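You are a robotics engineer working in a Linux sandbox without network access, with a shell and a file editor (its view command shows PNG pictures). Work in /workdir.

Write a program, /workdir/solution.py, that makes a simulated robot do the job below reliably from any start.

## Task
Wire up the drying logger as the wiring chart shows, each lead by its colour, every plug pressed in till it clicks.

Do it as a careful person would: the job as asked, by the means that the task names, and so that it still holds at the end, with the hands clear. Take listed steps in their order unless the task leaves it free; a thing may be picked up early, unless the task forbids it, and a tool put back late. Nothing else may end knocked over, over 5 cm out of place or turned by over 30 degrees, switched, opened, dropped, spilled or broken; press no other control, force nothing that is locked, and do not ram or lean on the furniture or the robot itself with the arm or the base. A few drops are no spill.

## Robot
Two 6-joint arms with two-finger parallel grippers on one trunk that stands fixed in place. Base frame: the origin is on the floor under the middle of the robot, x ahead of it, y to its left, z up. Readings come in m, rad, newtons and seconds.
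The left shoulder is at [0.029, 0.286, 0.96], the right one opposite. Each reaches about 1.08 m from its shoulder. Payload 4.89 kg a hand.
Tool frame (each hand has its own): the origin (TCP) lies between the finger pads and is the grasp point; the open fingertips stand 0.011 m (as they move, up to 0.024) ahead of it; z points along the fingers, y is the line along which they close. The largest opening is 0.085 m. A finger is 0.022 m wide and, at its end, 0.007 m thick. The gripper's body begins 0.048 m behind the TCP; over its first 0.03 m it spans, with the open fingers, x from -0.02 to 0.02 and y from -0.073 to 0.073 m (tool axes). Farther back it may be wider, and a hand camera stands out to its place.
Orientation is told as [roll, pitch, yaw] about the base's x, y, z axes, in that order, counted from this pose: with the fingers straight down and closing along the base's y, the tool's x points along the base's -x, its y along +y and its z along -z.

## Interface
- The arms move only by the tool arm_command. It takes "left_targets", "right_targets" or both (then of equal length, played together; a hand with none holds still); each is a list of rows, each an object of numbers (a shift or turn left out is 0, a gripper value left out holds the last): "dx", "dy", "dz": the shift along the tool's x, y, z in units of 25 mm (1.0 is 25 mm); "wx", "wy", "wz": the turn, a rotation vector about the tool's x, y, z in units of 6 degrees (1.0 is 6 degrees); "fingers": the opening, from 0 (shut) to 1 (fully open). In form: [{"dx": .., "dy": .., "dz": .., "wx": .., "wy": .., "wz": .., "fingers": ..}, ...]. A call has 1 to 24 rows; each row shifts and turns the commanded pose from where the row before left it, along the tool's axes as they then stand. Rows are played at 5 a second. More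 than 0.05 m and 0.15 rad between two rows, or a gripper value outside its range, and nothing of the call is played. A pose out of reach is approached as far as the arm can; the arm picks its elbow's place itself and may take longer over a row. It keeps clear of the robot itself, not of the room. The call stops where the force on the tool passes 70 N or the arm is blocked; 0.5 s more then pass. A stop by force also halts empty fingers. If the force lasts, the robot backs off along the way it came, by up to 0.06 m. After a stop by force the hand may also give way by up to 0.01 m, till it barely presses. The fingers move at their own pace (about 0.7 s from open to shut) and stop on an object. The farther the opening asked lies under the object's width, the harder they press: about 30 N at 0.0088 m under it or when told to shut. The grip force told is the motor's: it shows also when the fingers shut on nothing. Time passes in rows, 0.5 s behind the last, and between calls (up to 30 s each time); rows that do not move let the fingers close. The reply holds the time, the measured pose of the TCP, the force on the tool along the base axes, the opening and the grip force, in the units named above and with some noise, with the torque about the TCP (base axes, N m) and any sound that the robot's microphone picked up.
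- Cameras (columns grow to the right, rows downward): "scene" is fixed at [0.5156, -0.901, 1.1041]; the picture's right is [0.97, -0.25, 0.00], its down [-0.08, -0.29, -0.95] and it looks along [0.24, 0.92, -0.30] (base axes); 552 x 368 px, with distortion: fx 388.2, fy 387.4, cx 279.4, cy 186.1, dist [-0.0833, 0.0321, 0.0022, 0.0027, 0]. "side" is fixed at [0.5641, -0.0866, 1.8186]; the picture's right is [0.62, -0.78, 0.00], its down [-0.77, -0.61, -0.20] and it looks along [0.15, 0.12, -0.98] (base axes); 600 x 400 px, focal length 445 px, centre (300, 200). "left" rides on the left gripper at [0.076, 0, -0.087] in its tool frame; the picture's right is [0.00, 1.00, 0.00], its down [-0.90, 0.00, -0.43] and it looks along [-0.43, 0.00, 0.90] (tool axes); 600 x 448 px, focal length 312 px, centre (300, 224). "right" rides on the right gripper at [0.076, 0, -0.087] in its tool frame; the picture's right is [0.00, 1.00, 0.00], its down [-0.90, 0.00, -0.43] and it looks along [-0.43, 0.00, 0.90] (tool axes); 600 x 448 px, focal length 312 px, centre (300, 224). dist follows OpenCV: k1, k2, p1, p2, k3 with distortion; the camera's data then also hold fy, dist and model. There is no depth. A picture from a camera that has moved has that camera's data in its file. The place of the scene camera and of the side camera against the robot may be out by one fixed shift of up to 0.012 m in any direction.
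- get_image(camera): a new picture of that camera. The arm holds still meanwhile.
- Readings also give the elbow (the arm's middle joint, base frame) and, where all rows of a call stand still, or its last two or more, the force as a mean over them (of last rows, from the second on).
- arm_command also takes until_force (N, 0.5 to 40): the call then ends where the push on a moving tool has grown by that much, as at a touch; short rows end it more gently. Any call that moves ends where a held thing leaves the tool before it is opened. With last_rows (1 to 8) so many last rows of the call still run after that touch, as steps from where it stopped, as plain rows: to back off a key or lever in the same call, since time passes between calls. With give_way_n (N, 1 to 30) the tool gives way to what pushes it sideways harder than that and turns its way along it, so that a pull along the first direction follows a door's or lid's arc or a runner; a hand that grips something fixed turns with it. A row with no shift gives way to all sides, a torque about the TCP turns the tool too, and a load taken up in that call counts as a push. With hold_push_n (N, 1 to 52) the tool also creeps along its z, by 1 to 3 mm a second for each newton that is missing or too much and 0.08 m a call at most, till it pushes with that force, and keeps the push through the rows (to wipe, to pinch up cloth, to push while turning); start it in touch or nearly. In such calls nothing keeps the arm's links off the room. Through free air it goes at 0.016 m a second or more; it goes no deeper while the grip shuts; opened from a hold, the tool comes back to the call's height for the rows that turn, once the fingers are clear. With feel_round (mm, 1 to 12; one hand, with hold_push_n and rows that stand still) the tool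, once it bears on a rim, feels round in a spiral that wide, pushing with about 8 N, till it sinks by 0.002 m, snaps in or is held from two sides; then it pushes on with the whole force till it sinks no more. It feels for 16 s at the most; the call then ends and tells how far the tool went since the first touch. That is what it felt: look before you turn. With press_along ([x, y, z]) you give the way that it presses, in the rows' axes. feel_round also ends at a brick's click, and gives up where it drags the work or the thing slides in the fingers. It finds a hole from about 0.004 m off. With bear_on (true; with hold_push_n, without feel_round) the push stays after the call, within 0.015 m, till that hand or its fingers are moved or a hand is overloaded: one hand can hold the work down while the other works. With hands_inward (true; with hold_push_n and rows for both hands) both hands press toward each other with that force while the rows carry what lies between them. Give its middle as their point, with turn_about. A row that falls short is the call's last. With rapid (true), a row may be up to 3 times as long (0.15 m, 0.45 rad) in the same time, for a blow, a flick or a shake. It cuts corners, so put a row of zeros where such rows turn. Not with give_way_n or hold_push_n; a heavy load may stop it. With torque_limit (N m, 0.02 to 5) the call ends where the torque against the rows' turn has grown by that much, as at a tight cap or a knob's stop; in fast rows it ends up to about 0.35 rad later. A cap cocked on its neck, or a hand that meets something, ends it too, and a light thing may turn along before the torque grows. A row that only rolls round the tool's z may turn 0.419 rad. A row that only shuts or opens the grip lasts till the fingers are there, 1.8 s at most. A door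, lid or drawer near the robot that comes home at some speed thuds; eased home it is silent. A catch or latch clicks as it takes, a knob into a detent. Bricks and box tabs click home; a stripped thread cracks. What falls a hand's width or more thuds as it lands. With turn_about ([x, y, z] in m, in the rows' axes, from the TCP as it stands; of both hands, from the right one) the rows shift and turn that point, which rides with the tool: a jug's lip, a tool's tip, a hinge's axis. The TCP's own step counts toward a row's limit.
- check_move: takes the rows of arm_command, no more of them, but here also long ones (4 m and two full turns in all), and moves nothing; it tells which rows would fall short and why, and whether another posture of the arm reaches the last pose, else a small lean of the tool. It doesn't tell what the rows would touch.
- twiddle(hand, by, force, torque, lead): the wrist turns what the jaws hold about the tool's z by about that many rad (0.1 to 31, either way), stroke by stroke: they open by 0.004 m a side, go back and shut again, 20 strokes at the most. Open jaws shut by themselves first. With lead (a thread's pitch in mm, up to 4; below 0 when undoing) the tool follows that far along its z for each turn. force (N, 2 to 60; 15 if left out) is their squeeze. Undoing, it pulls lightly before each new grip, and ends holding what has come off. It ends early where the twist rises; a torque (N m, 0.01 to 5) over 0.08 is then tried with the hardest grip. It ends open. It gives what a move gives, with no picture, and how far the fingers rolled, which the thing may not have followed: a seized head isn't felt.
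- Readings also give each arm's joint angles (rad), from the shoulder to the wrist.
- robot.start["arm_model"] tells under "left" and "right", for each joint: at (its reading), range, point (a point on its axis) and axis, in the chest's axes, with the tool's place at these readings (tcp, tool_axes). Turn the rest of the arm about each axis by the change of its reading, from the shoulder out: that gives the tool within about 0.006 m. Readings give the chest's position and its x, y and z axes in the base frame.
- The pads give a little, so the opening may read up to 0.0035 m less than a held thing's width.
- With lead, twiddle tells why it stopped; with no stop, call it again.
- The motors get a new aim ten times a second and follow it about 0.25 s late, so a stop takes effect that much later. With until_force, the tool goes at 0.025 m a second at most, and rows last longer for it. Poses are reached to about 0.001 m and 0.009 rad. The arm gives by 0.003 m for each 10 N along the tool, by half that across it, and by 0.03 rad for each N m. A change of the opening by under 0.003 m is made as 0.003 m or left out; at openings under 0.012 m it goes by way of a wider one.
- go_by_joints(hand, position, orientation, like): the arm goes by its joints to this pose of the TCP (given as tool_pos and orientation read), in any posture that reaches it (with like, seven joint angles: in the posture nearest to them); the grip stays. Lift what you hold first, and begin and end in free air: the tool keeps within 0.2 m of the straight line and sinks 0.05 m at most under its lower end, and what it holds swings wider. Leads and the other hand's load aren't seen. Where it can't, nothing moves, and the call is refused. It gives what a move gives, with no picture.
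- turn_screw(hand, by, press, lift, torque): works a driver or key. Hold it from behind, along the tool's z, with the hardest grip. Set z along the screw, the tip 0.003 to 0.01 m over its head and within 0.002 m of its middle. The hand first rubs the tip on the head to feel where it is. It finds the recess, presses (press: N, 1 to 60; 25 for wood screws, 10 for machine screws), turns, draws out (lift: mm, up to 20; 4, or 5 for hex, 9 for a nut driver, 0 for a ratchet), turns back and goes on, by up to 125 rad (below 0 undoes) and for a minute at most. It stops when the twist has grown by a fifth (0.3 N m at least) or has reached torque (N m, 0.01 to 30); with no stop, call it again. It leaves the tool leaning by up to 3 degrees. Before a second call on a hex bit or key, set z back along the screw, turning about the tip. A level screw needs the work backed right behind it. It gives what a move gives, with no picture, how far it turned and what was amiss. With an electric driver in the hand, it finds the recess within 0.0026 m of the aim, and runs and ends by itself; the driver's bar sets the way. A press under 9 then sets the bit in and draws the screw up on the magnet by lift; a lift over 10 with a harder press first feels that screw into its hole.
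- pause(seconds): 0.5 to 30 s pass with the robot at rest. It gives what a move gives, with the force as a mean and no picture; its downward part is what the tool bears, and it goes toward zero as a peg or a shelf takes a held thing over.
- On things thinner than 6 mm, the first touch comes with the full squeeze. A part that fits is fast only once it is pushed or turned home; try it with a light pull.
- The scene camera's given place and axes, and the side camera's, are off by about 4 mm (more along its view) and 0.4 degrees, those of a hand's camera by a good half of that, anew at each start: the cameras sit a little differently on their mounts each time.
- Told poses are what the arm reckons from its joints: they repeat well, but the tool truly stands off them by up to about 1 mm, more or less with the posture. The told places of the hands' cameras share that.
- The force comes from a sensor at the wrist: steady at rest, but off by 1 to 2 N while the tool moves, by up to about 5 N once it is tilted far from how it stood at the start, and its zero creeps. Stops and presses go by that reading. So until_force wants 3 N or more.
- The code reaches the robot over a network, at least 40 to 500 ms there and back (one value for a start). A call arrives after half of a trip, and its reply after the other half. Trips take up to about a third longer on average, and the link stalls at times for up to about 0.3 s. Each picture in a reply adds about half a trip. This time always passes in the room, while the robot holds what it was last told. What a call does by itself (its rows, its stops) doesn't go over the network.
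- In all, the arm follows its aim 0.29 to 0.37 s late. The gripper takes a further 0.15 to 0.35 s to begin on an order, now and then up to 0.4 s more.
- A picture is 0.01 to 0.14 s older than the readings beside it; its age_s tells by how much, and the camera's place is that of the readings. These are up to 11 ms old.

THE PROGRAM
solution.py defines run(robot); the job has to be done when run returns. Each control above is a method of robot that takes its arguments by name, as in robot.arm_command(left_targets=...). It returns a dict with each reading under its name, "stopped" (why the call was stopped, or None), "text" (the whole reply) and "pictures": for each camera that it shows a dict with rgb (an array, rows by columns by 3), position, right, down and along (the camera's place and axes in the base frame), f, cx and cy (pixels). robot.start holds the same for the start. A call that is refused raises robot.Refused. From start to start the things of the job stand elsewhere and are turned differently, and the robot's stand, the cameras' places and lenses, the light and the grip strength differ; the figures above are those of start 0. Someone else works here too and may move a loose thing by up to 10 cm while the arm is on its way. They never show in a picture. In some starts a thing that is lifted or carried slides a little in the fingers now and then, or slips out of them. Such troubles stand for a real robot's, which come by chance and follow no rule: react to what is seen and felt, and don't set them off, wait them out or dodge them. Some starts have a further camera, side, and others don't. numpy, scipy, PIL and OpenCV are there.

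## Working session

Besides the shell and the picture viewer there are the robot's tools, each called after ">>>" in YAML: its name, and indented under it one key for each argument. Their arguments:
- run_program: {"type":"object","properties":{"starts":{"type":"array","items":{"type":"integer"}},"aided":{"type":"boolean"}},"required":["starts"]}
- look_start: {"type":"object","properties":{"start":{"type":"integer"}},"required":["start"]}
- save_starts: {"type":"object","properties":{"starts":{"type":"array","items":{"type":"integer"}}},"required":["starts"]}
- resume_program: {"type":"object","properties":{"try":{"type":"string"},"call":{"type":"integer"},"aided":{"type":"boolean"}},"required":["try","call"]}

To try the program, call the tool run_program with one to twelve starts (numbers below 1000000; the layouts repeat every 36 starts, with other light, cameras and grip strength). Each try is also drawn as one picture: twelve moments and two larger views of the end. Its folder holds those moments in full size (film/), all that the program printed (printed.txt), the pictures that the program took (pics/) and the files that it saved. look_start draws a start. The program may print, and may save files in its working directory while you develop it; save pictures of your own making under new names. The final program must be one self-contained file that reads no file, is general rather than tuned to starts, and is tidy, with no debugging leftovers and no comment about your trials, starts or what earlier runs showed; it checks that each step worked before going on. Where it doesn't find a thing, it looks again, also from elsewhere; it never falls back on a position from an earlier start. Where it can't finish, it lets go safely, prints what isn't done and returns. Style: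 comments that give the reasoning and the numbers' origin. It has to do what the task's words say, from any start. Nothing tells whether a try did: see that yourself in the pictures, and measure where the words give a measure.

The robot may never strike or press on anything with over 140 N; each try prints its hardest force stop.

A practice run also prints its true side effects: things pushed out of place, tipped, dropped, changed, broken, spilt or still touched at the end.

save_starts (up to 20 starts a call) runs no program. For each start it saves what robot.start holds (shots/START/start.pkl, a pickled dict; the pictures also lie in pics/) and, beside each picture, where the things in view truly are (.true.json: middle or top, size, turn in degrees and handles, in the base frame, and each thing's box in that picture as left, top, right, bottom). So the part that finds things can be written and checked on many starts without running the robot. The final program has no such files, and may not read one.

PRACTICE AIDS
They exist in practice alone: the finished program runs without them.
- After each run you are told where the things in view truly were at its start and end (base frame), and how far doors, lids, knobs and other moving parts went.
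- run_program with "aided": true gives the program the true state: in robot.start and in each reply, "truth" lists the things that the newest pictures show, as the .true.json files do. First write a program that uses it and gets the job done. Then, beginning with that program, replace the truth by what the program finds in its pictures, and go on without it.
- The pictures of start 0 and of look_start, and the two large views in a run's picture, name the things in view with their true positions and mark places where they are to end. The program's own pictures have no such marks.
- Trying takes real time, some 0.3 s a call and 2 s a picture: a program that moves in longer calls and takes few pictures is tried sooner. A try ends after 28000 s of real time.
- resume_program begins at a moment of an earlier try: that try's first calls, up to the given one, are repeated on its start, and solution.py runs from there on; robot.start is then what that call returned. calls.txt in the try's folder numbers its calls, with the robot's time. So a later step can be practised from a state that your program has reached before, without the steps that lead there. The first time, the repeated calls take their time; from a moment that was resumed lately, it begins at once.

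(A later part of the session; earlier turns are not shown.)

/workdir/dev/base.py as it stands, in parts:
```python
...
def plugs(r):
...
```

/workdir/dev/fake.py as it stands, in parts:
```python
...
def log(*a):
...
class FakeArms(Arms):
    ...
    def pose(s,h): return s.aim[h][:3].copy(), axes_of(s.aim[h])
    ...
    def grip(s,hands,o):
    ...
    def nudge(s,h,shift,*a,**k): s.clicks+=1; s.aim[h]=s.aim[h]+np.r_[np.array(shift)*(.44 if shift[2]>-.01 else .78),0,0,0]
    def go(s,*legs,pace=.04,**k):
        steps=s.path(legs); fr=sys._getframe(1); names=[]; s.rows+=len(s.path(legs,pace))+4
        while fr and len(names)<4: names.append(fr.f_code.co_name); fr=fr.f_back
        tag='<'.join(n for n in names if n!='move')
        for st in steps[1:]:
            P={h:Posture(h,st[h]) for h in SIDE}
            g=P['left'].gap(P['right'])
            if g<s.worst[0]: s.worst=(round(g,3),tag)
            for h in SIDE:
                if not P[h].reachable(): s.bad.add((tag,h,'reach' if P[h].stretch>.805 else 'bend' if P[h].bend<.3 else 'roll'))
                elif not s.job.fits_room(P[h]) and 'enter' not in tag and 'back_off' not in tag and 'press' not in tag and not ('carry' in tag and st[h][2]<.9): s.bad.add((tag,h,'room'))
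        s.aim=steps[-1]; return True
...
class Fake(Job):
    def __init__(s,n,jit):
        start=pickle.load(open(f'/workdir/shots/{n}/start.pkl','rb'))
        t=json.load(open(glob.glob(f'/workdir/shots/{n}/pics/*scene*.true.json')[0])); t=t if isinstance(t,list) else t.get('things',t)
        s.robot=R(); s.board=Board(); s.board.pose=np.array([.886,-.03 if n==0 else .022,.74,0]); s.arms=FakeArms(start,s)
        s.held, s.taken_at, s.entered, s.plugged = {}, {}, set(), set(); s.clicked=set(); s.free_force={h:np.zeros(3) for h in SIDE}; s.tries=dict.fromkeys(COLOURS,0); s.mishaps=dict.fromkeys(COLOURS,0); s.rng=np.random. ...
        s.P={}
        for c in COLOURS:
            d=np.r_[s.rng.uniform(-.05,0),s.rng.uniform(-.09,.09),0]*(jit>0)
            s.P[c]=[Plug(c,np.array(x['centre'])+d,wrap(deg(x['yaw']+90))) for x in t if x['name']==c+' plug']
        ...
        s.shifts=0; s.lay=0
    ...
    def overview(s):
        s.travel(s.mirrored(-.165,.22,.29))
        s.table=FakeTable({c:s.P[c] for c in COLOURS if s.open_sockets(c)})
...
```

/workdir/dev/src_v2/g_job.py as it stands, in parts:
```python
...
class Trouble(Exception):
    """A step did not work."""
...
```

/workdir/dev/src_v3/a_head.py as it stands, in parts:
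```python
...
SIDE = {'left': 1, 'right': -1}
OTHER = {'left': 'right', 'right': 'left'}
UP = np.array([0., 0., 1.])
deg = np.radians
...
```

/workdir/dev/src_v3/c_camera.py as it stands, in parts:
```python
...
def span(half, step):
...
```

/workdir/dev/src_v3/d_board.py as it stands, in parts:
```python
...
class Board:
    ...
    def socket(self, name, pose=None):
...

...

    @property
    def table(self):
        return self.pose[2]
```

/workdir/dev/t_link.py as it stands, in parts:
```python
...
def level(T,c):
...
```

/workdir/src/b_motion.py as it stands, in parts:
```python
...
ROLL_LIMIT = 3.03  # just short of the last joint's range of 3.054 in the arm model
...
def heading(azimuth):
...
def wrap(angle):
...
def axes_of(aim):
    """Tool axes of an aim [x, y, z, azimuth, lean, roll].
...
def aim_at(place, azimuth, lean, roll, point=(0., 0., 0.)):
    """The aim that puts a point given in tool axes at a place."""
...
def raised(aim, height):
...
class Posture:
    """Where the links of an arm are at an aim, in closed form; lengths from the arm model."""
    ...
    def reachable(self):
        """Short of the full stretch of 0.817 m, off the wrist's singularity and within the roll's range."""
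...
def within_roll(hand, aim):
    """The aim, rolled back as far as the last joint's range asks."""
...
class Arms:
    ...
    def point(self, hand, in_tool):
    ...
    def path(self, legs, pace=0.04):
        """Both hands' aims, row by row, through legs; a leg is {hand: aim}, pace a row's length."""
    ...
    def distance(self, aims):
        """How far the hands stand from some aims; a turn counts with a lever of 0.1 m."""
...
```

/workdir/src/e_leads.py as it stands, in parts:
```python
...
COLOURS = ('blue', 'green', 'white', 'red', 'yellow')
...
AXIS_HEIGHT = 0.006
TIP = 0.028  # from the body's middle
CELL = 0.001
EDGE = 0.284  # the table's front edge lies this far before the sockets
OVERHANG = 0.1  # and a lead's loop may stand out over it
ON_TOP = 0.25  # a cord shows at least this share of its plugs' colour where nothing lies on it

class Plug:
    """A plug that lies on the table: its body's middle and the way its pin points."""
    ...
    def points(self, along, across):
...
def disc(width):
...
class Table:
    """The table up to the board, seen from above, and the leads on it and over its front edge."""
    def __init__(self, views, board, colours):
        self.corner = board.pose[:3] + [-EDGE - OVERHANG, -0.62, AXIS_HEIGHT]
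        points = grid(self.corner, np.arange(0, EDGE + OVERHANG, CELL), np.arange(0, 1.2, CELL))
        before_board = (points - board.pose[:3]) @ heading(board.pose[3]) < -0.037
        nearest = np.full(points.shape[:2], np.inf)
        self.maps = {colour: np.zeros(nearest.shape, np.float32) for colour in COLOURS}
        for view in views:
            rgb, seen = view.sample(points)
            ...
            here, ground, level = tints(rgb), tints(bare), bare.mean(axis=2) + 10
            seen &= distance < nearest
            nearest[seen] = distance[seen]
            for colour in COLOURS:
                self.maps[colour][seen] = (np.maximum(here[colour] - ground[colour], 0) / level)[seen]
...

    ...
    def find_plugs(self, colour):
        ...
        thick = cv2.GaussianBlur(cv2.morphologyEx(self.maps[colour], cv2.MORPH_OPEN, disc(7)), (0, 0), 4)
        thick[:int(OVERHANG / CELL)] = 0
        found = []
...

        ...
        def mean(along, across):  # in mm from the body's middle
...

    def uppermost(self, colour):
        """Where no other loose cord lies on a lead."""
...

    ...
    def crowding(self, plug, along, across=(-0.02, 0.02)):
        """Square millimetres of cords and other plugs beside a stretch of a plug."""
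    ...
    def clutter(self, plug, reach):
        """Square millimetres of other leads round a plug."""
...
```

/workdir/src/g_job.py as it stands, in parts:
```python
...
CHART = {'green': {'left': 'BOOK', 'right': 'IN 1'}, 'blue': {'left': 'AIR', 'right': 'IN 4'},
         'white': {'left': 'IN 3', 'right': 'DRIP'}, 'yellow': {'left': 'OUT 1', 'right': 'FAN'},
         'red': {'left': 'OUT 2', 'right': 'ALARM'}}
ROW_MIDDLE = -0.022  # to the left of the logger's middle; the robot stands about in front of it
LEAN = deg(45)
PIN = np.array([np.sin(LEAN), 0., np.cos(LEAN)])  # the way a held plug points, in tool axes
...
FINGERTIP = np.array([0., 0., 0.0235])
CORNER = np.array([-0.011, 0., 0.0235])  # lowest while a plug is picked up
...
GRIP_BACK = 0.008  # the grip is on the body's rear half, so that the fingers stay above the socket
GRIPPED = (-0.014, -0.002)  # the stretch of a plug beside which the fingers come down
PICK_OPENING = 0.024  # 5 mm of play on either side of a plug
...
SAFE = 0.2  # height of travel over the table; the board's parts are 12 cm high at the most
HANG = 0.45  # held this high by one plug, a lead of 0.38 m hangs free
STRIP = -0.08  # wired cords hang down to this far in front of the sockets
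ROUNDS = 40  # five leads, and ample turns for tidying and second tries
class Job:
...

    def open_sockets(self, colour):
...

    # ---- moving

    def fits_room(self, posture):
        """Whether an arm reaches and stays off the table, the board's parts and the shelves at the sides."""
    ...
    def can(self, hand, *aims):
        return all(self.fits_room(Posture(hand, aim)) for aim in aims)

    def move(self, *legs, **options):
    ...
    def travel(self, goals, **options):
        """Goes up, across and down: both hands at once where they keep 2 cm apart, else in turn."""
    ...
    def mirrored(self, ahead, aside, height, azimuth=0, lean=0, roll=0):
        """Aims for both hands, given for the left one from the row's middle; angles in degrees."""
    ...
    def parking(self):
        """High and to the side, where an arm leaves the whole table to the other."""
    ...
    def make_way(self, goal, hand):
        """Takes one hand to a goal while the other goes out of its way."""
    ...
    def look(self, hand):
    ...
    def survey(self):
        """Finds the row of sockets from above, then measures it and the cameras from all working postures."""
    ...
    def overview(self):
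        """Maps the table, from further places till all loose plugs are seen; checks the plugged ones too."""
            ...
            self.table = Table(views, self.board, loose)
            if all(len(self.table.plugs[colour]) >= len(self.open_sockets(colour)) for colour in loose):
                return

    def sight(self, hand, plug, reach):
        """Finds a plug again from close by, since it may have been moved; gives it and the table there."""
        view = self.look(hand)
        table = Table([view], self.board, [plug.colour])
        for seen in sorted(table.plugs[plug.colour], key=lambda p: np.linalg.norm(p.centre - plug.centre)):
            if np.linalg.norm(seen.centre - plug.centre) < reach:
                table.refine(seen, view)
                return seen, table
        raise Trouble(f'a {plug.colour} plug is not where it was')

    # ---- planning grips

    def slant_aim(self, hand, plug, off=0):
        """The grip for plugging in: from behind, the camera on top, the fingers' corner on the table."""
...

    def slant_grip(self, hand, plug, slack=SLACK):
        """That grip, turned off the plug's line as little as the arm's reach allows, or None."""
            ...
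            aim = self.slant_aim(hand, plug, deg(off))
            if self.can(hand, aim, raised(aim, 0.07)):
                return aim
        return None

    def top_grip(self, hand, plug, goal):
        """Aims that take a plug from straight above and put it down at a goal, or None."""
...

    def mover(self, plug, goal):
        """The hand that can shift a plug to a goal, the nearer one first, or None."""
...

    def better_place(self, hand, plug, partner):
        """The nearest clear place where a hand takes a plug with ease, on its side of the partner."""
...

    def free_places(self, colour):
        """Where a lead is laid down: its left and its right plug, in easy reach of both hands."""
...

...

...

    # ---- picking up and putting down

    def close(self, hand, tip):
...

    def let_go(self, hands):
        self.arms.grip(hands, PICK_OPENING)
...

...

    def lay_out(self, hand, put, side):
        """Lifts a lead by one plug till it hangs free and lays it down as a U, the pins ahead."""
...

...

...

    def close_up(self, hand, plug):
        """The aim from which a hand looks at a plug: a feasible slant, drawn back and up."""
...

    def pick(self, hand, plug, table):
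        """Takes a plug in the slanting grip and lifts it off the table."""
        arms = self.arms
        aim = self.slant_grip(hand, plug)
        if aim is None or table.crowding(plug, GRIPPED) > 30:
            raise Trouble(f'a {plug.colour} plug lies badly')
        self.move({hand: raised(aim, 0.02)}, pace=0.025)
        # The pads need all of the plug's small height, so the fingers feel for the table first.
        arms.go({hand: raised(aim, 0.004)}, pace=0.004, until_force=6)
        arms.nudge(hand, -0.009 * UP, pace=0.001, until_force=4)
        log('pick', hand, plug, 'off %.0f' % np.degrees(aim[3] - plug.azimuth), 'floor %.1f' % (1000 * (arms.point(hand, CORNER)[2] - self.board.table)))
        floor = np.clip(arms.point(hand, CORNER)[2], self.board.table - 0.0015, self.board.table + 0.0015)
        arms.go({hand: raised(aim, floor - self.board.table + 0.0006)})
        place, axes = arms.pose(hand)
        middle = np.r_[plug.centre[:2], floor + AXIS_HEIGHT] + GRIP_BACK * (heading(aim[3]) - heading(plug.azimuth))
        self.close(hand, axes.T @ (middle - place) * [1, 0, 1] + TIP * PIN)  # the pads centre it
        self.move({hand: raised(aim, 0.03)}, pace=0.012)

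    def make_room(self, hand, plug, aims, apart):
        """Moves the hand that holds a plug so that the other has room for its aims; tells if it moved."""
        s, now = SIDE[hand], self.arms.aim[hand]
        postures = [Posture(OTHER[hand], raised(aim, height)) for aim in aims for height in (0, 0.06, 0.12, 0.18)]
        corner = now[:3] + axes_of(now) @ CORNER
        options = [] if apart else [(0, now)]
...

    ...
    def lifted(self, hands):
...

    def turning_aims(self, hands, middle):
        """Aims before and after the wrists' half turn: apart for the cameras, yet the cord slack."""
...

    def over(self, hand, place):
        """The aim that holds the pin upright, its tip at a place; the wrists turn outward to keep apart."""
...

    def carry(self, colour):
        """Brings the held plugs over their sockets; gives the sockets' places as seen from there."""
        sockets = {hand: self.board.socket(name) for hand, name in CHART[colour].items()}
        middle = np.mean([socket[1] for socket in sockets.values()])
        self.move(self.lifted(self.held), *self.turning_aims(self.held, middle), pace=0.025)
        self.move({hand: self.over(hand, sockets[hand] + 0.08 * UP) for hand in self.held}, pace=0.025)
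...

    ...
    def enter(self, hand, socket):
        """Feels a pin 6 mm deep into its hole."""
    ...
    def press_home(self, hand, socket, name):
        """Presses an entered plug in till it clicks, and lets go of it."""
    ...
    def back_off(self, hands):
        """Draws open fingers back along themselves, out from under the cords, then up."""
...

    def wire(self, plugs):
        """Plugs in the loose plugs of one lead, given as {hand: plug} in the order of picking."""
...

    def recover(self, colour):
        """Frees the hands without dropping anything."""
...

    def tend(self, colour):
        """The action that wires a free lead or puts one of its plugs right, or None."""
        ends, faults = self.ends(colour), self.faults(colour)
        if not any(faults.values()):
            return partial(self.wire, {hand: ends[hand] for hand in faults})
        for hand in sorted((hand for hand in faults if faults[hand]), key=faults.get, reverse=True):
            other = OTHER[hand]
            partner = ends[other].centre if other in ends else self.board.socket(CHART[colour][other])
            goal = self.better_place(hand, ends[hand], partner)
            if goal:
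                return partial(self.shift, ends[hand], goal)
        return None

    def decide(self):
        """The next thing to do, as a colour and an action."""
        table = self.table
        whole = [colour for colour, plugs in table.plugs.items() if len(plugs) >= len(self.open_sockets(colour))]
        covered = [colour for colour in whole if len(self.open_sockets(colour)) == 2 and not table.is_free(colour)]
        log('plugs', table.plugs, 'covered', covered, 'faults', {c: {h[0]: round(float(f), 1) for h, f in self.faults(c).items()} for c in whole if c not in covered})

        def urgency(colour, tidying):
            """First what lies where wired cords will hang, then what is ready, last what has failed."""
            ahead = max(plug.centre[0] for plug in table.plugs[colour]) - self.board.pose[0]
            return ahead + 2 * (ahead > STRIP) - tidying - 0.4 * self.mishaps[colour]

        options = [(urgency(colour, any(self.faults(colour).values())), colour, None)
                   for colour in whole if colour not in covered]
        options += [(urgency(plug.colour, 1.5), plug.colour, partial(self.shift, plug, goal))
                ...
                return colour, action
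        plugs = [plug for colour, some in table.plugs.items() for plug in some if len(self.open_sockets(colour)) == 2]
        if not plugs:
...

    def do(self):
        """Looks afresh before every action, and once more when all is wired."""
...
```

View /workdir/v/o.png

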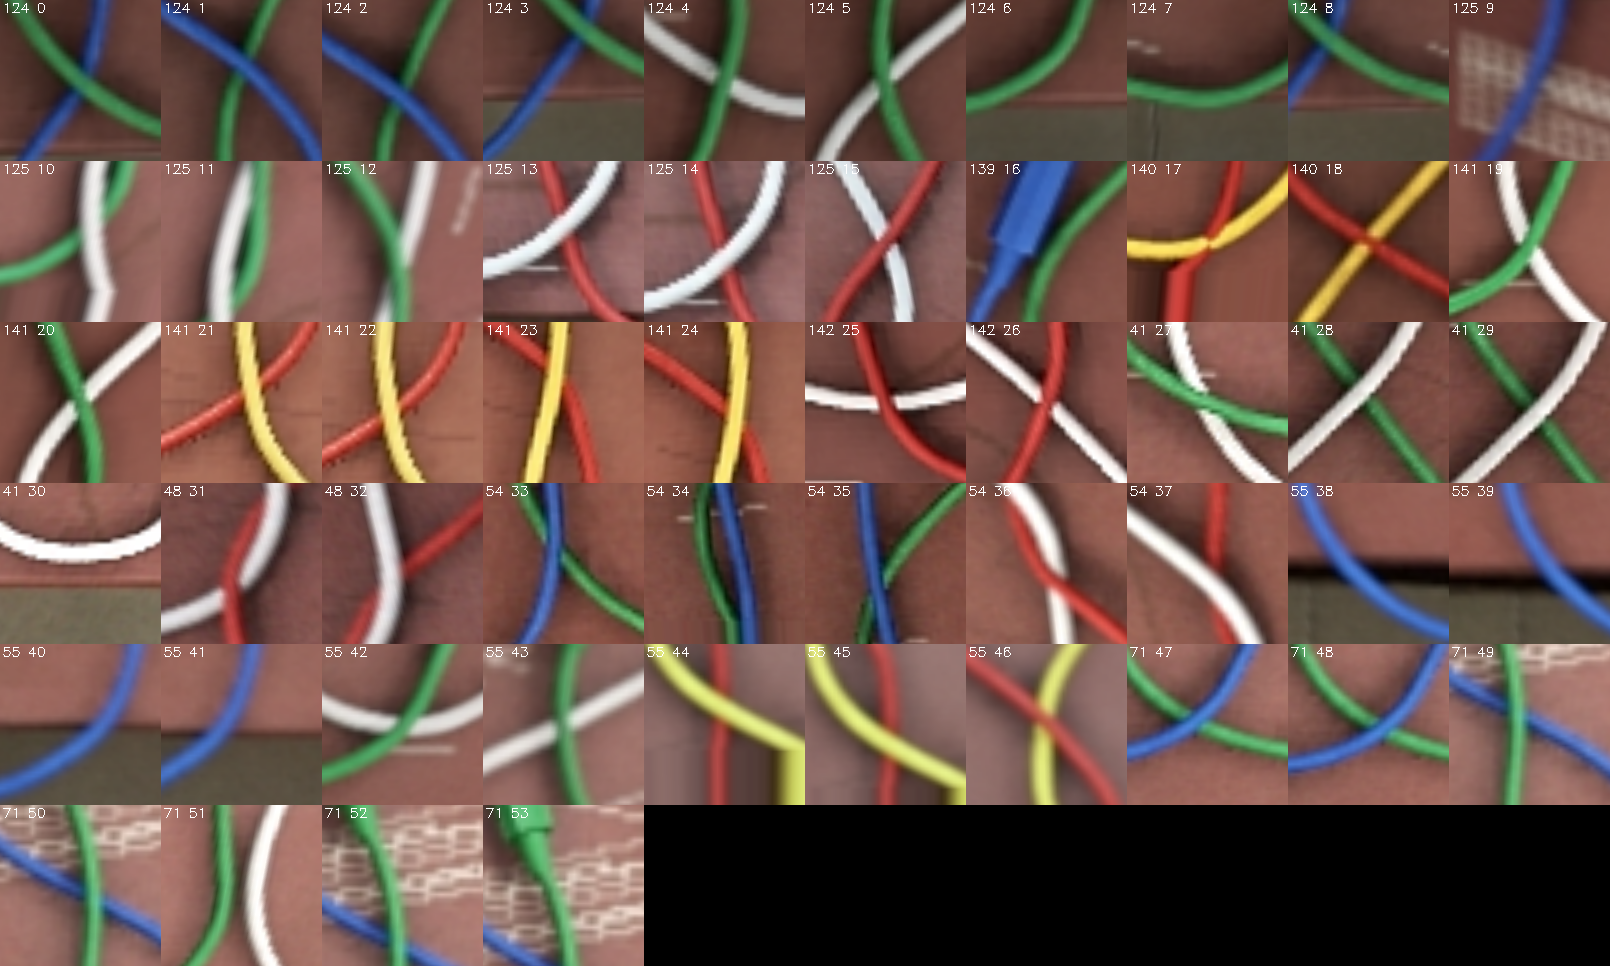

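```bash
cd /workdir && python - <<'EOF'
import re
def sub(path, old, new):
    s=open(path).read(); assert s.count(old)==1, (path, old, s.count(old)); open(path,'w').write(s.replace(old,new))
def between(path, a, b, new):
    s=open(path).read(); i=s.index(a); k=s.index(b,i); open(path,'w').write(s[:i]+new+s[k:])
e='src/e_leads.py'; g='src/g_job.py'
sub(e,'''        nearest = np.full(points.shape[:2], np.inf)
        self.maps = {colour: np.zeros(nearest.shape, np.float32) for colour in COLOURS}
''','''        self.seen_from = np.full(points.shape[:2], np.inf)  # each cell is taken from its nearest view
        self.maps = {colour: np.zeros(points.shape[:2], np.float32) for colour in COLOURS}
''')
sub(e,'''            seen &= distance < nearest
            nearest[seen] = distance[seen]
''','''            level[:EDGE_ROW + 25] = level[EDGE_ROW + 25]  # over the floor the light is as on the table's edge
            seen &= distance < self.seen_from
            self.seen_from[seen] = distance[seen]
''')
sub(e,'''EDGE = 0.284  # the table's front edge lies this far before the sockets
OVERHANG = 0.1  # and a lead's loop may stand out over it
''','''MAP_DEPTH = 0.385  # up to the sockets, from 0.1 m before the table's edge, where a loop may hang over
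EDGE_ROW = 100
''')
sub(e,"[-EDGE - OVERHANG, -0.62","[-MAP_DEPTH, -0.62")
sub(e,"np.arange(0, EDGE + OVERHANG, CELL)","np.arange(0, MAP_DEPTH, CELL)")
sub(e,"thick[:int(OVERHANG / CELL)] = 0","thick[:EDGE_ROW] = 0")
sub(e,'''    def uppermost(self, colour):''','''    def meetings(self, farther_than):
        """Where two loose leads touch that were seen only from afar, front first."""
        count = np.zeros(self.seen_from.shape, np.uint8)
        for colour in self.plugs:
            parts = ndimage.label(self.masks[colour])[0]
            large = np.bincount(parts.ravel())[parts] > 200  # square millimetres; not a pin or a speck
            count += cv2.dilate(self.masks[colour] & large, disc(7))
        return self.corner[:2] + np.argwhere((count > 1) & (self.seen_from > farther_than)) * CELL

    def uppermost(self, colour):''')
sub(g,'''            if all(len(self.table.plugs[colour]) >= len(self.open_sockets(colour)) for colour in loose):
                return
''','''            if all(len(self.table.plugs[colour]) >= len(self.open_sockets(colour)) for colour in loose):
                break
        # From afar a bright cord outshines a dark one that lies on it, so crossings get a closer look.
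        for _ in range(6):
            places = [(x, y) for x, y in self.table.meetings(0.28) if x < self.board.pose[0] + STRIP]
            if not places:
                break
            x, y = places[0]
            hand = 'left' if y > self.board.pose[1] + ROW_MIDDLE else 'right'
            self.make_way(np.r_[min(x + 0.09, self.board.pose[0] - 0.1), y, self.board.table + 0.12, 0, 0, 0], hand)
            views.append(self.look(hand))
            self.table = Table(views, self.board, loose)
''')
sub(g,"HANG = 0.45  # held this high by one plug, a lead of 0.38 m hangs free\n","")
between(g,"    def slant_aim(","    def slant_grip(",'''    def slant_aim(self, hand, plug, off=0, lean=LEAN):
        """The grip for plugging in: from behind, the camera on top, the fingers' corner on the table."""
        corner = np.r_[plug.centre[:2], self.board.table] - GRIP_BACK * heading(plug.azimuth)
        return aim_at(corner, plug.azimuth + off, lean, np.pi * SIDE[hand], CORNER)

''')
sub(g,'''        return all(self.fits_room(Posture(hand, aim)) for aim in aims)
''','''        """Whether a hand gets to some grips, and to the places over them."""
        return all(self.fits_room(Posture(hand, raised(aim, height))) for aim in aims for height in (0, 0.07))
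''')
sub(g,"            if self.can(hand, aim, raised(aim, 0.07)):\n                return aim","            if self.can(hand, aim):\n                return aim")
between(g,"    def top_grip(","    def mover(",'''    def top_aim(self, plug, half_turns):
        """A grip from straight above; after an odd count of half turns the camera is ahead of the plug."""
        return aim_at(np.r_[plug.centre[:2], self.board.table], 0, 0, half_turns * np.pi - plug.azimuth, FINGERTIP)

    def top_grip(self, hand, plug, goal):
        """Aims that take a plug from above and put it down at a goal, turned the short way, or None."""
        goal = Plug(goal.colour, goal.centre, plug.azimuth + wrap(goal.azimuth - plug.azimuth))
        options = [(self.top_aim(plug, count), self.top_aim(goal, count)) for count in range(-2, 3)]
        options.sort(key=lambda aims: abs(aims[0][5]) + abs(aims[1][5]))
        return next((aims for aims in options if self.can(hand, *aims)), None)

''')
between(g,"    def free_places(","    # ---- picking up and putting down",'''    def free_places(self, colour, hands):
        """Clear places where some hands grip a lead's plugs with ease, near the way to its sockets."""
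        def cost(places):
            return sum(self.table.clutter(plug, 0.04) + 2000 * abs(plug.centre[1] - self.middle(colour))
                       + 100 * abs(plug.azimuth) for plug in places.values())

        apart = 0.085 * (len(hands) - 1)  # room for two hands side by side
        options = [{hand: Plug(colour, [self.board.pose[0] - 0.13, y + apart * SIDE[hand],
                                        self.board.table + AXIS_HEIGHT], azimuth) for hand in hands}
                   for y in self.middle(colour) + span(0.2, 0.02) for azimuth in deg(span(30, 10))]
        for places in sorted(options, key=cost):
            if all(self.can(hand, self.slant_aim(hand, plug), self.top_aim(plug, SIDE[hand]))
                   for hand, plug in places.items()):
                return places
        raise Trouble(f'there is no place for the {colour} lead')

''')
sub(g,'''    # ---- moving
''','''    def middle(self, colour):
        """The y half way between a lead's sockets."""
        return np.mean([self.board.socket(name)[1] for name in CHART[colour].values()])

    # ---- moving
''')
between(g,"    def let_go(","    def close_up(",'''    def let_go(self, hands, opening=PICK_OPENING):
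        self.arms.grip(hands, opening)
        for hand in hands:
            self.held.pop(hand, None)
            self.entered.discard(hand)

    def set_down(self, aims, *legs, opening=PICK_OPENING):
        """Goes through legs, lowers the hands till they touch or reach their aims, and lets go."""
        self.move(*legs, {hand: raised(aim, 0.018) for hand, aim in aims.items()}, pace=0.02)
        for hand, aim in aims.items():
            self.arms.go({hand: raised(aim, 0.002)}, pace=0.003, until_force=5)
        self.let_go(list(aims), opening)

    def take_from_above(self, hand, plug, aim):
        """Grips a plug from straight above, after a look from close by."""
        # The camera rides 76 mm along the tool's x; from here it sees the plug clear of the fingers.
        self.make_way(raised(aim, 0.08) - np.r_[0.035 * axes_of(aim)[:, 0], 0, 0, 0], hand)
        seen, table = self.sight(hand, plug, 0.02)
        # The grip goes off centre where that keeps the fingers, 7 mm thick, off the plug's neighbours.
        aside = min(span(0.004, 0.002), key=lambda aside: 1000 * abs(aside) + sum(
            table.crowding(seen, (-0.011, 0.011), (aside + edge, aside + edge + 0.009)) for edge in (-0.02, 0.011)))
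        shift = seen.centre + aside * heading(seen.azimuth + np.pi / 2) - plug.centre
        aim = aim + np.r_[shift[:2], 0, 0, 0, wrap(plug.azimuth - seen.azimuth)]
        self.move({hand: raised(aim, 0.018)}, pace=0.025)
        self.arms.go({hand: raised(aim, 0.001)}, pace=0.002, until_force=6)
        log('  top grip', aside, 'height', self.arms.point(hand, FINGERTIP)[2] - self.board.table)
        self.close(hand, FINGERTIP)

    def shift(self, plug, goal):
        """Moves one plug to a goal, just high enough to pass over the others."""
        hand = self.mover(plug, goal)
        log('shift', hand, plug, '->', goal)
        take, put = self.top_grip(hand, plug, goal)
        self.take_from_above(hand, plug, take)
        self.set_down({hand: put}, {hand: raised(self.arms.aim[hand], 0.025)}, {hand: raised(put, 0.026)})

''')
between(g,"    def pick(self","    def make_room(",'''    def pick(self, hand, plug, table):
        """Comes down on a plug in the slanting grip and takes it."""
        aim = self.slant_grip(hand, plug)
        if aim is None or table.crowding(plug, GRIPPED) > 30:
            raise Trouble(f'a {plug.colour} plug lies badly')
        self.move({hand: raised(aim, 0.02)}, pace=0.025)
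        self.arms.go({hand: raised(aim, 0.004)}, pace=0.004, until_force=6)
        self.seize(hand, plug, aim)

    def seize(self, hand, plug, aim):
        """Shuts the slanting fingers on a plug and lifts it off the table."""
        arms = self.arms
        # The pads need all of the plug's small height, so the fingers feel for the table first.
        arms.nudge(hand, -0.009 * UP, pace=0.001, until_force=4)
        log('pick', hand, plug, 'off %.0f' % np.degrees(aim[3] - plug.azimuth), 'floor %.1f' % (1000 * (arms.point(hand, CORNER)[2] - self.board.table)))
        floor = np.clip(arms.point(hand, CORNER)[2], self.board.table - 0.0015, self.board.table + 0.0015)
        arms.go({hand: raised(aim, floor - self.board.table + 0.0006)})
        place, axes = arms.pose(hand)
        middle = np.r_[plug.centre[:2], floor + AXIS_HEIGHT] + GRIP_BACK * (heading(aim[3]) - heading(plug.azimuth))
        self.close(hand, axes.T @ (middle - place) * [1, 0, 1] + TIP * PIN)  # the pads centre it
        self.move({hand: raised(aim, 0.03)}, pace=0.012)

''')
between(g,"    def turning_aims(","    def over(",'''    def turning_aims(self, hands, colour):
        """Aims before and after the wrists' half turn: apart for the cameras, yet the cord slack."""
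        near = 0.08 * (len(hands) == 1)  # one hand alone stays nearer to the lead's other end
        aside = self.middle(colour) - self.board.pose[1] - ROW_MIDDLE
        return [{hand: aims[hand] + [0, aside - near * SIDE[hand], 0, 0, 0, 0] for hand in hands}
                for aims in (self.mirrored(-0.12, 0.12, SAFE, 0, 45, 140), self.mirrored(-0.1, 0.14, SAFE, -10, 45))]

''')
sub(g,'''        middle = np.mean([socket[1] for socket in sockets.values()])
        self.move(self.lifted(self.held), *self.turning_aims(self.held, middle), pace=0.025)''','''        self.move(self.lifted(self.held), *self.turning_aims(self.held, colour), pace=0.025)''')
between(g,"    def wire(self","    def recover(",'''    def plug_in(self, colour):
        """Plugs in what the hands hold of a lead."""
        hands, sockets = list(self.held), self.carry(colour)
        # Both pins go in before either is pressed: till then the lead can still be laid down again.
        for hand in hands:
            self.enter(hand, sockets[hand])
        try:
            for hand in hands:
                self.press_home(hand, sockets[hand], CHART[colour][hand])
        finally:
            self.back_off([hand for hand in hands if hand not in self.held])

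    def wire(self, plugs):
        """Wires a lead whose loose plugs lie well, given as {hand: plug} in the order of picking."""
        for take, (hand, plug) in zip((self.take_first, self.take_second), plugs.items()):
            take(hand, plug)
        self.plug_in(plug.colour)

    def wire_askew(self, hand, plug, aim, goal):
        """Wires one plug that points any way: taken from above, turned round to a goal and gripped anew."""
        log('askew', hand, plug, goal, np.degrees(aim[5]))
        self.take_from_above(hand, plug, aim)
        put = self.top_aim(goal, SIDE[hand])
        # The fingers only loosen while they lean over, so the springy cord cannot turn the plug back.
        self.set_down({hand: put}, {hand: raised(self.arms.aim[hand], 0.06)}, {hand: raised(put, 0.06)}, opening=0.016)
        self.move(*[{hand: raised(self.slant_aim(hand, goal, 0, lean), 0.002)} for lean in deg([15, 30, 45])])
        self.seize(hand, goal, self.slant_aim(hand, goal))
        self.plug_in(plug.colour)

    # ---- after a mishap

    def lay_down(self, colour, hands):
        """Puts a lead that some hands still hold back on the table, where it is easy to take again."""
        hand = hands[0]
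        height, _, lean, roll = self.arms.aim[hand][2:]
        upturned = lean > 0 and abs(roll) < deg(90)
        if len(hands) == 1:
            self.travel({OTHER[hand]: self.parking()[OTHER[hand]]})
            if lean == 0 or not upturned and height < self.board.table + 0.07:  # hardly lifted
                self.set_down({hand: self.taken_at[hand]})
                return
        ready, rolled = self.turning_aims(hands, colour)
        puts = {hand: self.slant_aim(hand, plug) for hand, plug in self.free_places(colour, hands).items()}
        # Coming in from behind lays the cord out behind the plugs and draws a lost plug off the board.
        self.set_down(puts, self.lifted(hands), *([rolled] if upturned else []), ready,
                      {hand: put + [-0.1, 0, 0.15, 0, 0, 0] for hand, put in puts.items()})

''')
between(g,"    def tend(self","    def decide(",'''    def tend(self, colour):
        """The action that wires a free lead or puts one of its plugs right, or None."""
        ends, faults = self.ends(colour), self.faults(colour)
        if not any(faults.values()):
            return partial(self.wire, {hand: ends[hand] for hand in faults})
        if len(ends) == 1:
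            return self.single_out(*next(iter(ends.items())))
        for hand in sorted((hand for hand in faults if faults[hand]), key=faults.get, reverse=True):
            goal = self.tries[colour] < 6 and self.better_place(hand, ends[hand], ends[OTHER[hand]].centre)
            if goal:
                return partial(self.shift, ends[hand], goal)
        return None

    def single_out(self, hand, plug):
        """The action that wires one plug however it lies, or prepares for that, or None."""
        if len(self.table.plugs[plug.colour]) < len(self.open_sockets(plug.colour)):
            # Its partner is hidden; hauling the lead across the table draws that out.
            way = np.sign(self.board.pose[1] + ROW_MIDDLE - plug.centre[1])
            goal = Plug(plug.colour, self.board.pose[:3] + [-0.17, ROW_MIDDLE + 0.25 * way, 0], deg(60) * way)
        else:
            goal = self.free_places(plug.colour, [hand])[hand]
            for aim in (self.top_aim(plug, count) for count in (-3, -1, 1, 3)):
                if self.can(hand, aim):
                    return partial(self.wire_askew, hand, plug, aim, goal)
        return partial(self.shift, plug, goal) if self.mover(plug, goal) else None

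''')
sub(g,'''            """First what lies where wired cords will hang, then what is ready, last what has failed."""
            ahead = max(plug.centre[0] for plug in table.plugs[colour]) - self.board.pose[0]
            return ahead + 2 * (ahead > STRIP) - tidying - 0.4 * self.mishaps[colour]
''','''            """First what is half wired or lies where wired cords will hang, then what is ready."""
            ahead = max(plug.centre[0] for plug in table.plugs[colour]) - self.board.pose[0]
            half_wired = len(self.open_sockets(colour)) == 1
            return ahead + 4 * half_wired + 2 * (ahead > STRIP) - tidying - 0.4 * self.mishaps[colour]
''')
between(g,"        plugs = [plug for colour, some in table.plugs.items()","    def do(self)",'''        # What is left is tangled or lies badly. It goes plug by plug, the least buried first.
        ends = [end for colour in table.plugs for end in self.ends(colour).items()]
        ends.sort(key=lambda end: table.crowding(end[1], (-0.012, 0.012)) + 40 * self.mishaps[end[1].colour])
        for hand, plug in ends:
            action = self.single_out(hand, plug)
            if action:
                return plug.colour, action
        raise Trouble('no loose plug was found that a hand can take')

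''')
EOF
grep -n "self.can(" src/g_job.py; sed -n 60,200p dev/fake.py
```

```text
186:            if self.can(hand, aim):
199:        return next((aims for aims in options if self.can(hand, *aims)), None)
238:            if all(self.can(hand, self.slant_aim(hand, plug), self.top_aim(plug, SIDE[hand]))
625:                if self.can(hand, aim):
        super().lay_out(hand,put,side); s.lay+=1; s.P[s.cur]=list(s.free_places(s.cur).values())
    def sight(s,hand,plug,reach):
        s.cur=plug.colour
        p=Plug(plug.colour,plug.centre,plug.azimuth)
        if OTHER[hand] in s.held:
            q=min(s.P[p.colour],key=lambda q:np.linalg.norm(q.centre-p.centre))
            p.azimuth=q.azimuth+(deg(85)*SIDE[hand]-q.azimuth)*(1-np.exp(-max(np.linalg.norm(s.arms.point(OTHER[hand],CORNER)-p.centre)-.06,0)/.16))
        return p, s.table
    def look(s,h): return None
    def spy(s,*a): pass
    def show(s,*a): pass
find_ring=lambda *a:None
if __name__=='__main__':
    jit=int(sys.argv[1]); ns=[int(a) for a in sys.argv[2:] if a!='-v'] or range(36)
    import collections; bad=collections.Counter(); out=[]
    for n in ns:
        j=Fake(n,jit); j.do()
        for b in j.arms.bad: bad[b]+=1
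        if j.arms.worst[0]<.012 or len(j.plugged)<10 or j.lay: print(n,'wired',len(j.plugged),'shifts',j.shifts,'lay',j.lay,'gap',j.arms.worst)
        out.append((j.shifts,j.arms.rows))
    print(np.mean(out,0)); [print(k,v) for k,v in bad.items()]
```

```bash
cd /workdir && python - <<'EOF'
def sub(path, old, new):
    s=open(path).read(); assert s.count(old)==1, (path, old, s.count(old)); open(path,'w').write(s.replace(old,new))
def between(path, a, b, new):
    s=open(path).read(); i=s.index(a); k=s.index(b,i); open(path,'w').write(s[:i]+new+s[k:])
g='src/g_job.py'
between(g,"    def free_places(","    # ---- picking up and putting down",'''    def free_places(self, colour, hands):
        """Clear places where some hands grip a lead's plugs with ease."""
        # Two hands have room side by side before the row's middle. One alone stays before the lead's
        # sockets, as the other plug may be home.
        middle, leeway, apart = (self.middle(colour), 0.06, 0) if len(hands) == 1 else (self.row_middle, 0.1, 0.085)
        options = []
        for aside, azimuth in itertools.product(span(leeway, 0.02), deg(span(40, 10))):
            places = {hand: Plug(colour, [self.board.pose[0] - 0.13, middle + aside + apart * SIDE[hand],
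                                          self.board.table + AXIS_HEIGHT], azimuth) for hand in hands}
            if all(self.can(hand, self.slant_aim(hand, plug), self.top_aim(plug, SIDE[hand]))
                   for hand, plug in places.items()):
                clutter = sum(self.table.clutter(plug, 0.04) for plug in places.values())
                options.append((clutter + 300 * (abs(aside) + abs(azimuth)), places))
        if not options:
            raise Trouble(f'there is no place for the {colour} lead')
        return min(options, key=lambda option: option[0])[1]

''')
sub(g,'''    def middle(self, colour):''','''    @property
    def row_middle(self):
        return self.board.pose[1] + ROW_MIDDLE

    def middle(self, colour):''')
s=open(g).read()
s=s.replace("self.board.pose[1] + ROW_MIDDLE else","self.row_middle else").replace("self.middle(colour) - self.board.pose[1] - ROW_MIDDLE","self.middle(colour) - self.row_middle").replace("np.sign(self.board.pose[1] + ROW_MIDDLE - plug","np.sign(self.row_middle - plug")
open(g,'w').write(s)
f='dev/fake.py'
sub(f,"s.board.pose=np.array([.886,-.03 if n==0 else .022,.74,0])","s.board.pose=np.array([.885,{0:-.03,15:-.08}.get(n,.02),.74,0])")
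sub(f,"        steps=s.path(legs); fr","        steps=[{h:within_roll(h,a) for h,a in st.items()} for st in s.path(legs)]; fr")
sub(f,"                if not P[h].reachable():","                if P[h].stretch>.805 or P[h].bend<.3 or abs(P[h].roll)>ROLL_LIMIT+1e-6:")
sub(f,"        s.travel(s.mirrored(-.165,.22,.29))","        s.travel(s.mirrored(-.245,.22,.29)); s.travel(s.mirrored(-.12,.22,.29))")
between(f,"    def lay_out(","    def sight(",'''    def wire_askew(s,hand,plug,aim,goal):
        super().wire_askew(hand,plug,aim,goal); s.lay+=1; s.P[plug.colour]=[p for p in s.P[plug.colour] if p is not plug]
''')
EOF
cat > dev/t_askew.py <<'EOF'
import sys; sys.argv=['x']; exec(open('/workdir/dev/fake.py').read().split("if __name__")[0])
import collections
rng=np.random.default_rng(0); bad=collections.Counter(); worst=(1,)
for n in (0,1,15):
  for c in COLOURS:
    for hand in SIDE:
        j=Fake(n,0); j.survey(); j.overview(); print(n,c,hand,j.free_places(c,[hand]),j.free_places(c,list(SIDE)) if hand=='left' and c=='red' else '')
        for k in range(6):
            j=Fake(n,0); j.survey(); j.overview()
            p=Plug(c,[rng.uniform(.66,.82),j.middle(c)+rng.uniform(-.15,.15),.746],rng.uniform(-3.14,3.14)); j.P[c][0]=p
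            act=j.single_out(hand,p)
            if act is None: print('  none',p); continue
            if act.func.__name__!='wire_askew': print('  ',act.func.__name__,p)
            act(); j.overview()
            for b in j.arms.bad: bad[b]+=1
            worst=min(worst,j.arms.worst+(n,c,hand))
    for hands in (['left'],['right'],['left','right']):
        j=Fake(n,0); j.survey(); j.overview()
        j.held={h:PIN*.03 for h in SIDE}; j.arms.w={h:.0128 for h in SIDE}; j.arms.aim={h:j.over(h,j.board.socket(CHART[c][h])+.03*UP) for h in SIDE}; j.held={}
        j.lay_down(c,hands); j.overview()
        for b in j.arms.bad: bad[b]+=1
        if j.arms.worst[0]<.012: print('gap',n,c,hands,j.arms.worst)
print(worst); [print(k,v) for k,v in bad.items()]
EOF
python dev/t_askew.py; python dev/fake.py 0
```

```text
0 blue left {'left': b(0.755,0.058)@0} 
0 blue right {'right': b(0.755,0.058)@0} 
   shift b(0.817,0.114)@54
0 green left {'left': g(0.755,0.173)@0} 
0 green right {'right': g(0.755,0.153)@0} 
   shift g(0.692,0.305)@-49
0 white left {'left': w(0.755,-0.111)@0} 
   shift w(0.812,-0.122)@93
   shift w(0.809,-0.226)@82
0 white right {'right': w(0.755,-0.111)@0} 
29 wired 10 shifts 1 lay 0 gap (np.float64(0.009), 'seize<pick<take_second')
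[   0.722 1517.278]
('travel<make_way<take_first', 'left', 'reach') 3
('pick<take_first<wire<do', 'left', 'room') 1
('travel<make_way<take_from_above', 'left', 'room') 1
('seize<pick<take_first', 'left', 'room') 1
('pick<take_first<wire', 'left', 'room') 1
('travel<overview<do', 'left', 'room') 1
('set_down<shift<shift<do', 'left', 'room') 1
('set_down<shift<shift', 'left', 'room') 1
('travel<do<<module>', 'left', 'room') 1
('take_from_above<shift<shift<do', 'left', 'room') 1
('seize<pick<take_first<wire', 'left', 'room') 1
('take_from_above<shift<shift', 'left', 'room') 1
('make_room<take_second<wire', 'left', 'room') 1
('travel<make_way<take_first', 'left', 'room') 1Traceback (most recent call last):
  File "/workdir/dev/t_askew.py", line 7, in <module>
    j=Fake(n,0); j.survey(); j.overview(); print(n,c,hand,j.free_places(c,[hand]),j.free_places(c,list(SIDE)) if hand=='left' and c=='red' else '')
                                                          ~~~~~~~~~~~~~^^^^^^^^^^
  File "<string>", line 245, in free_places
Trouble: there is no place for the red lead
```

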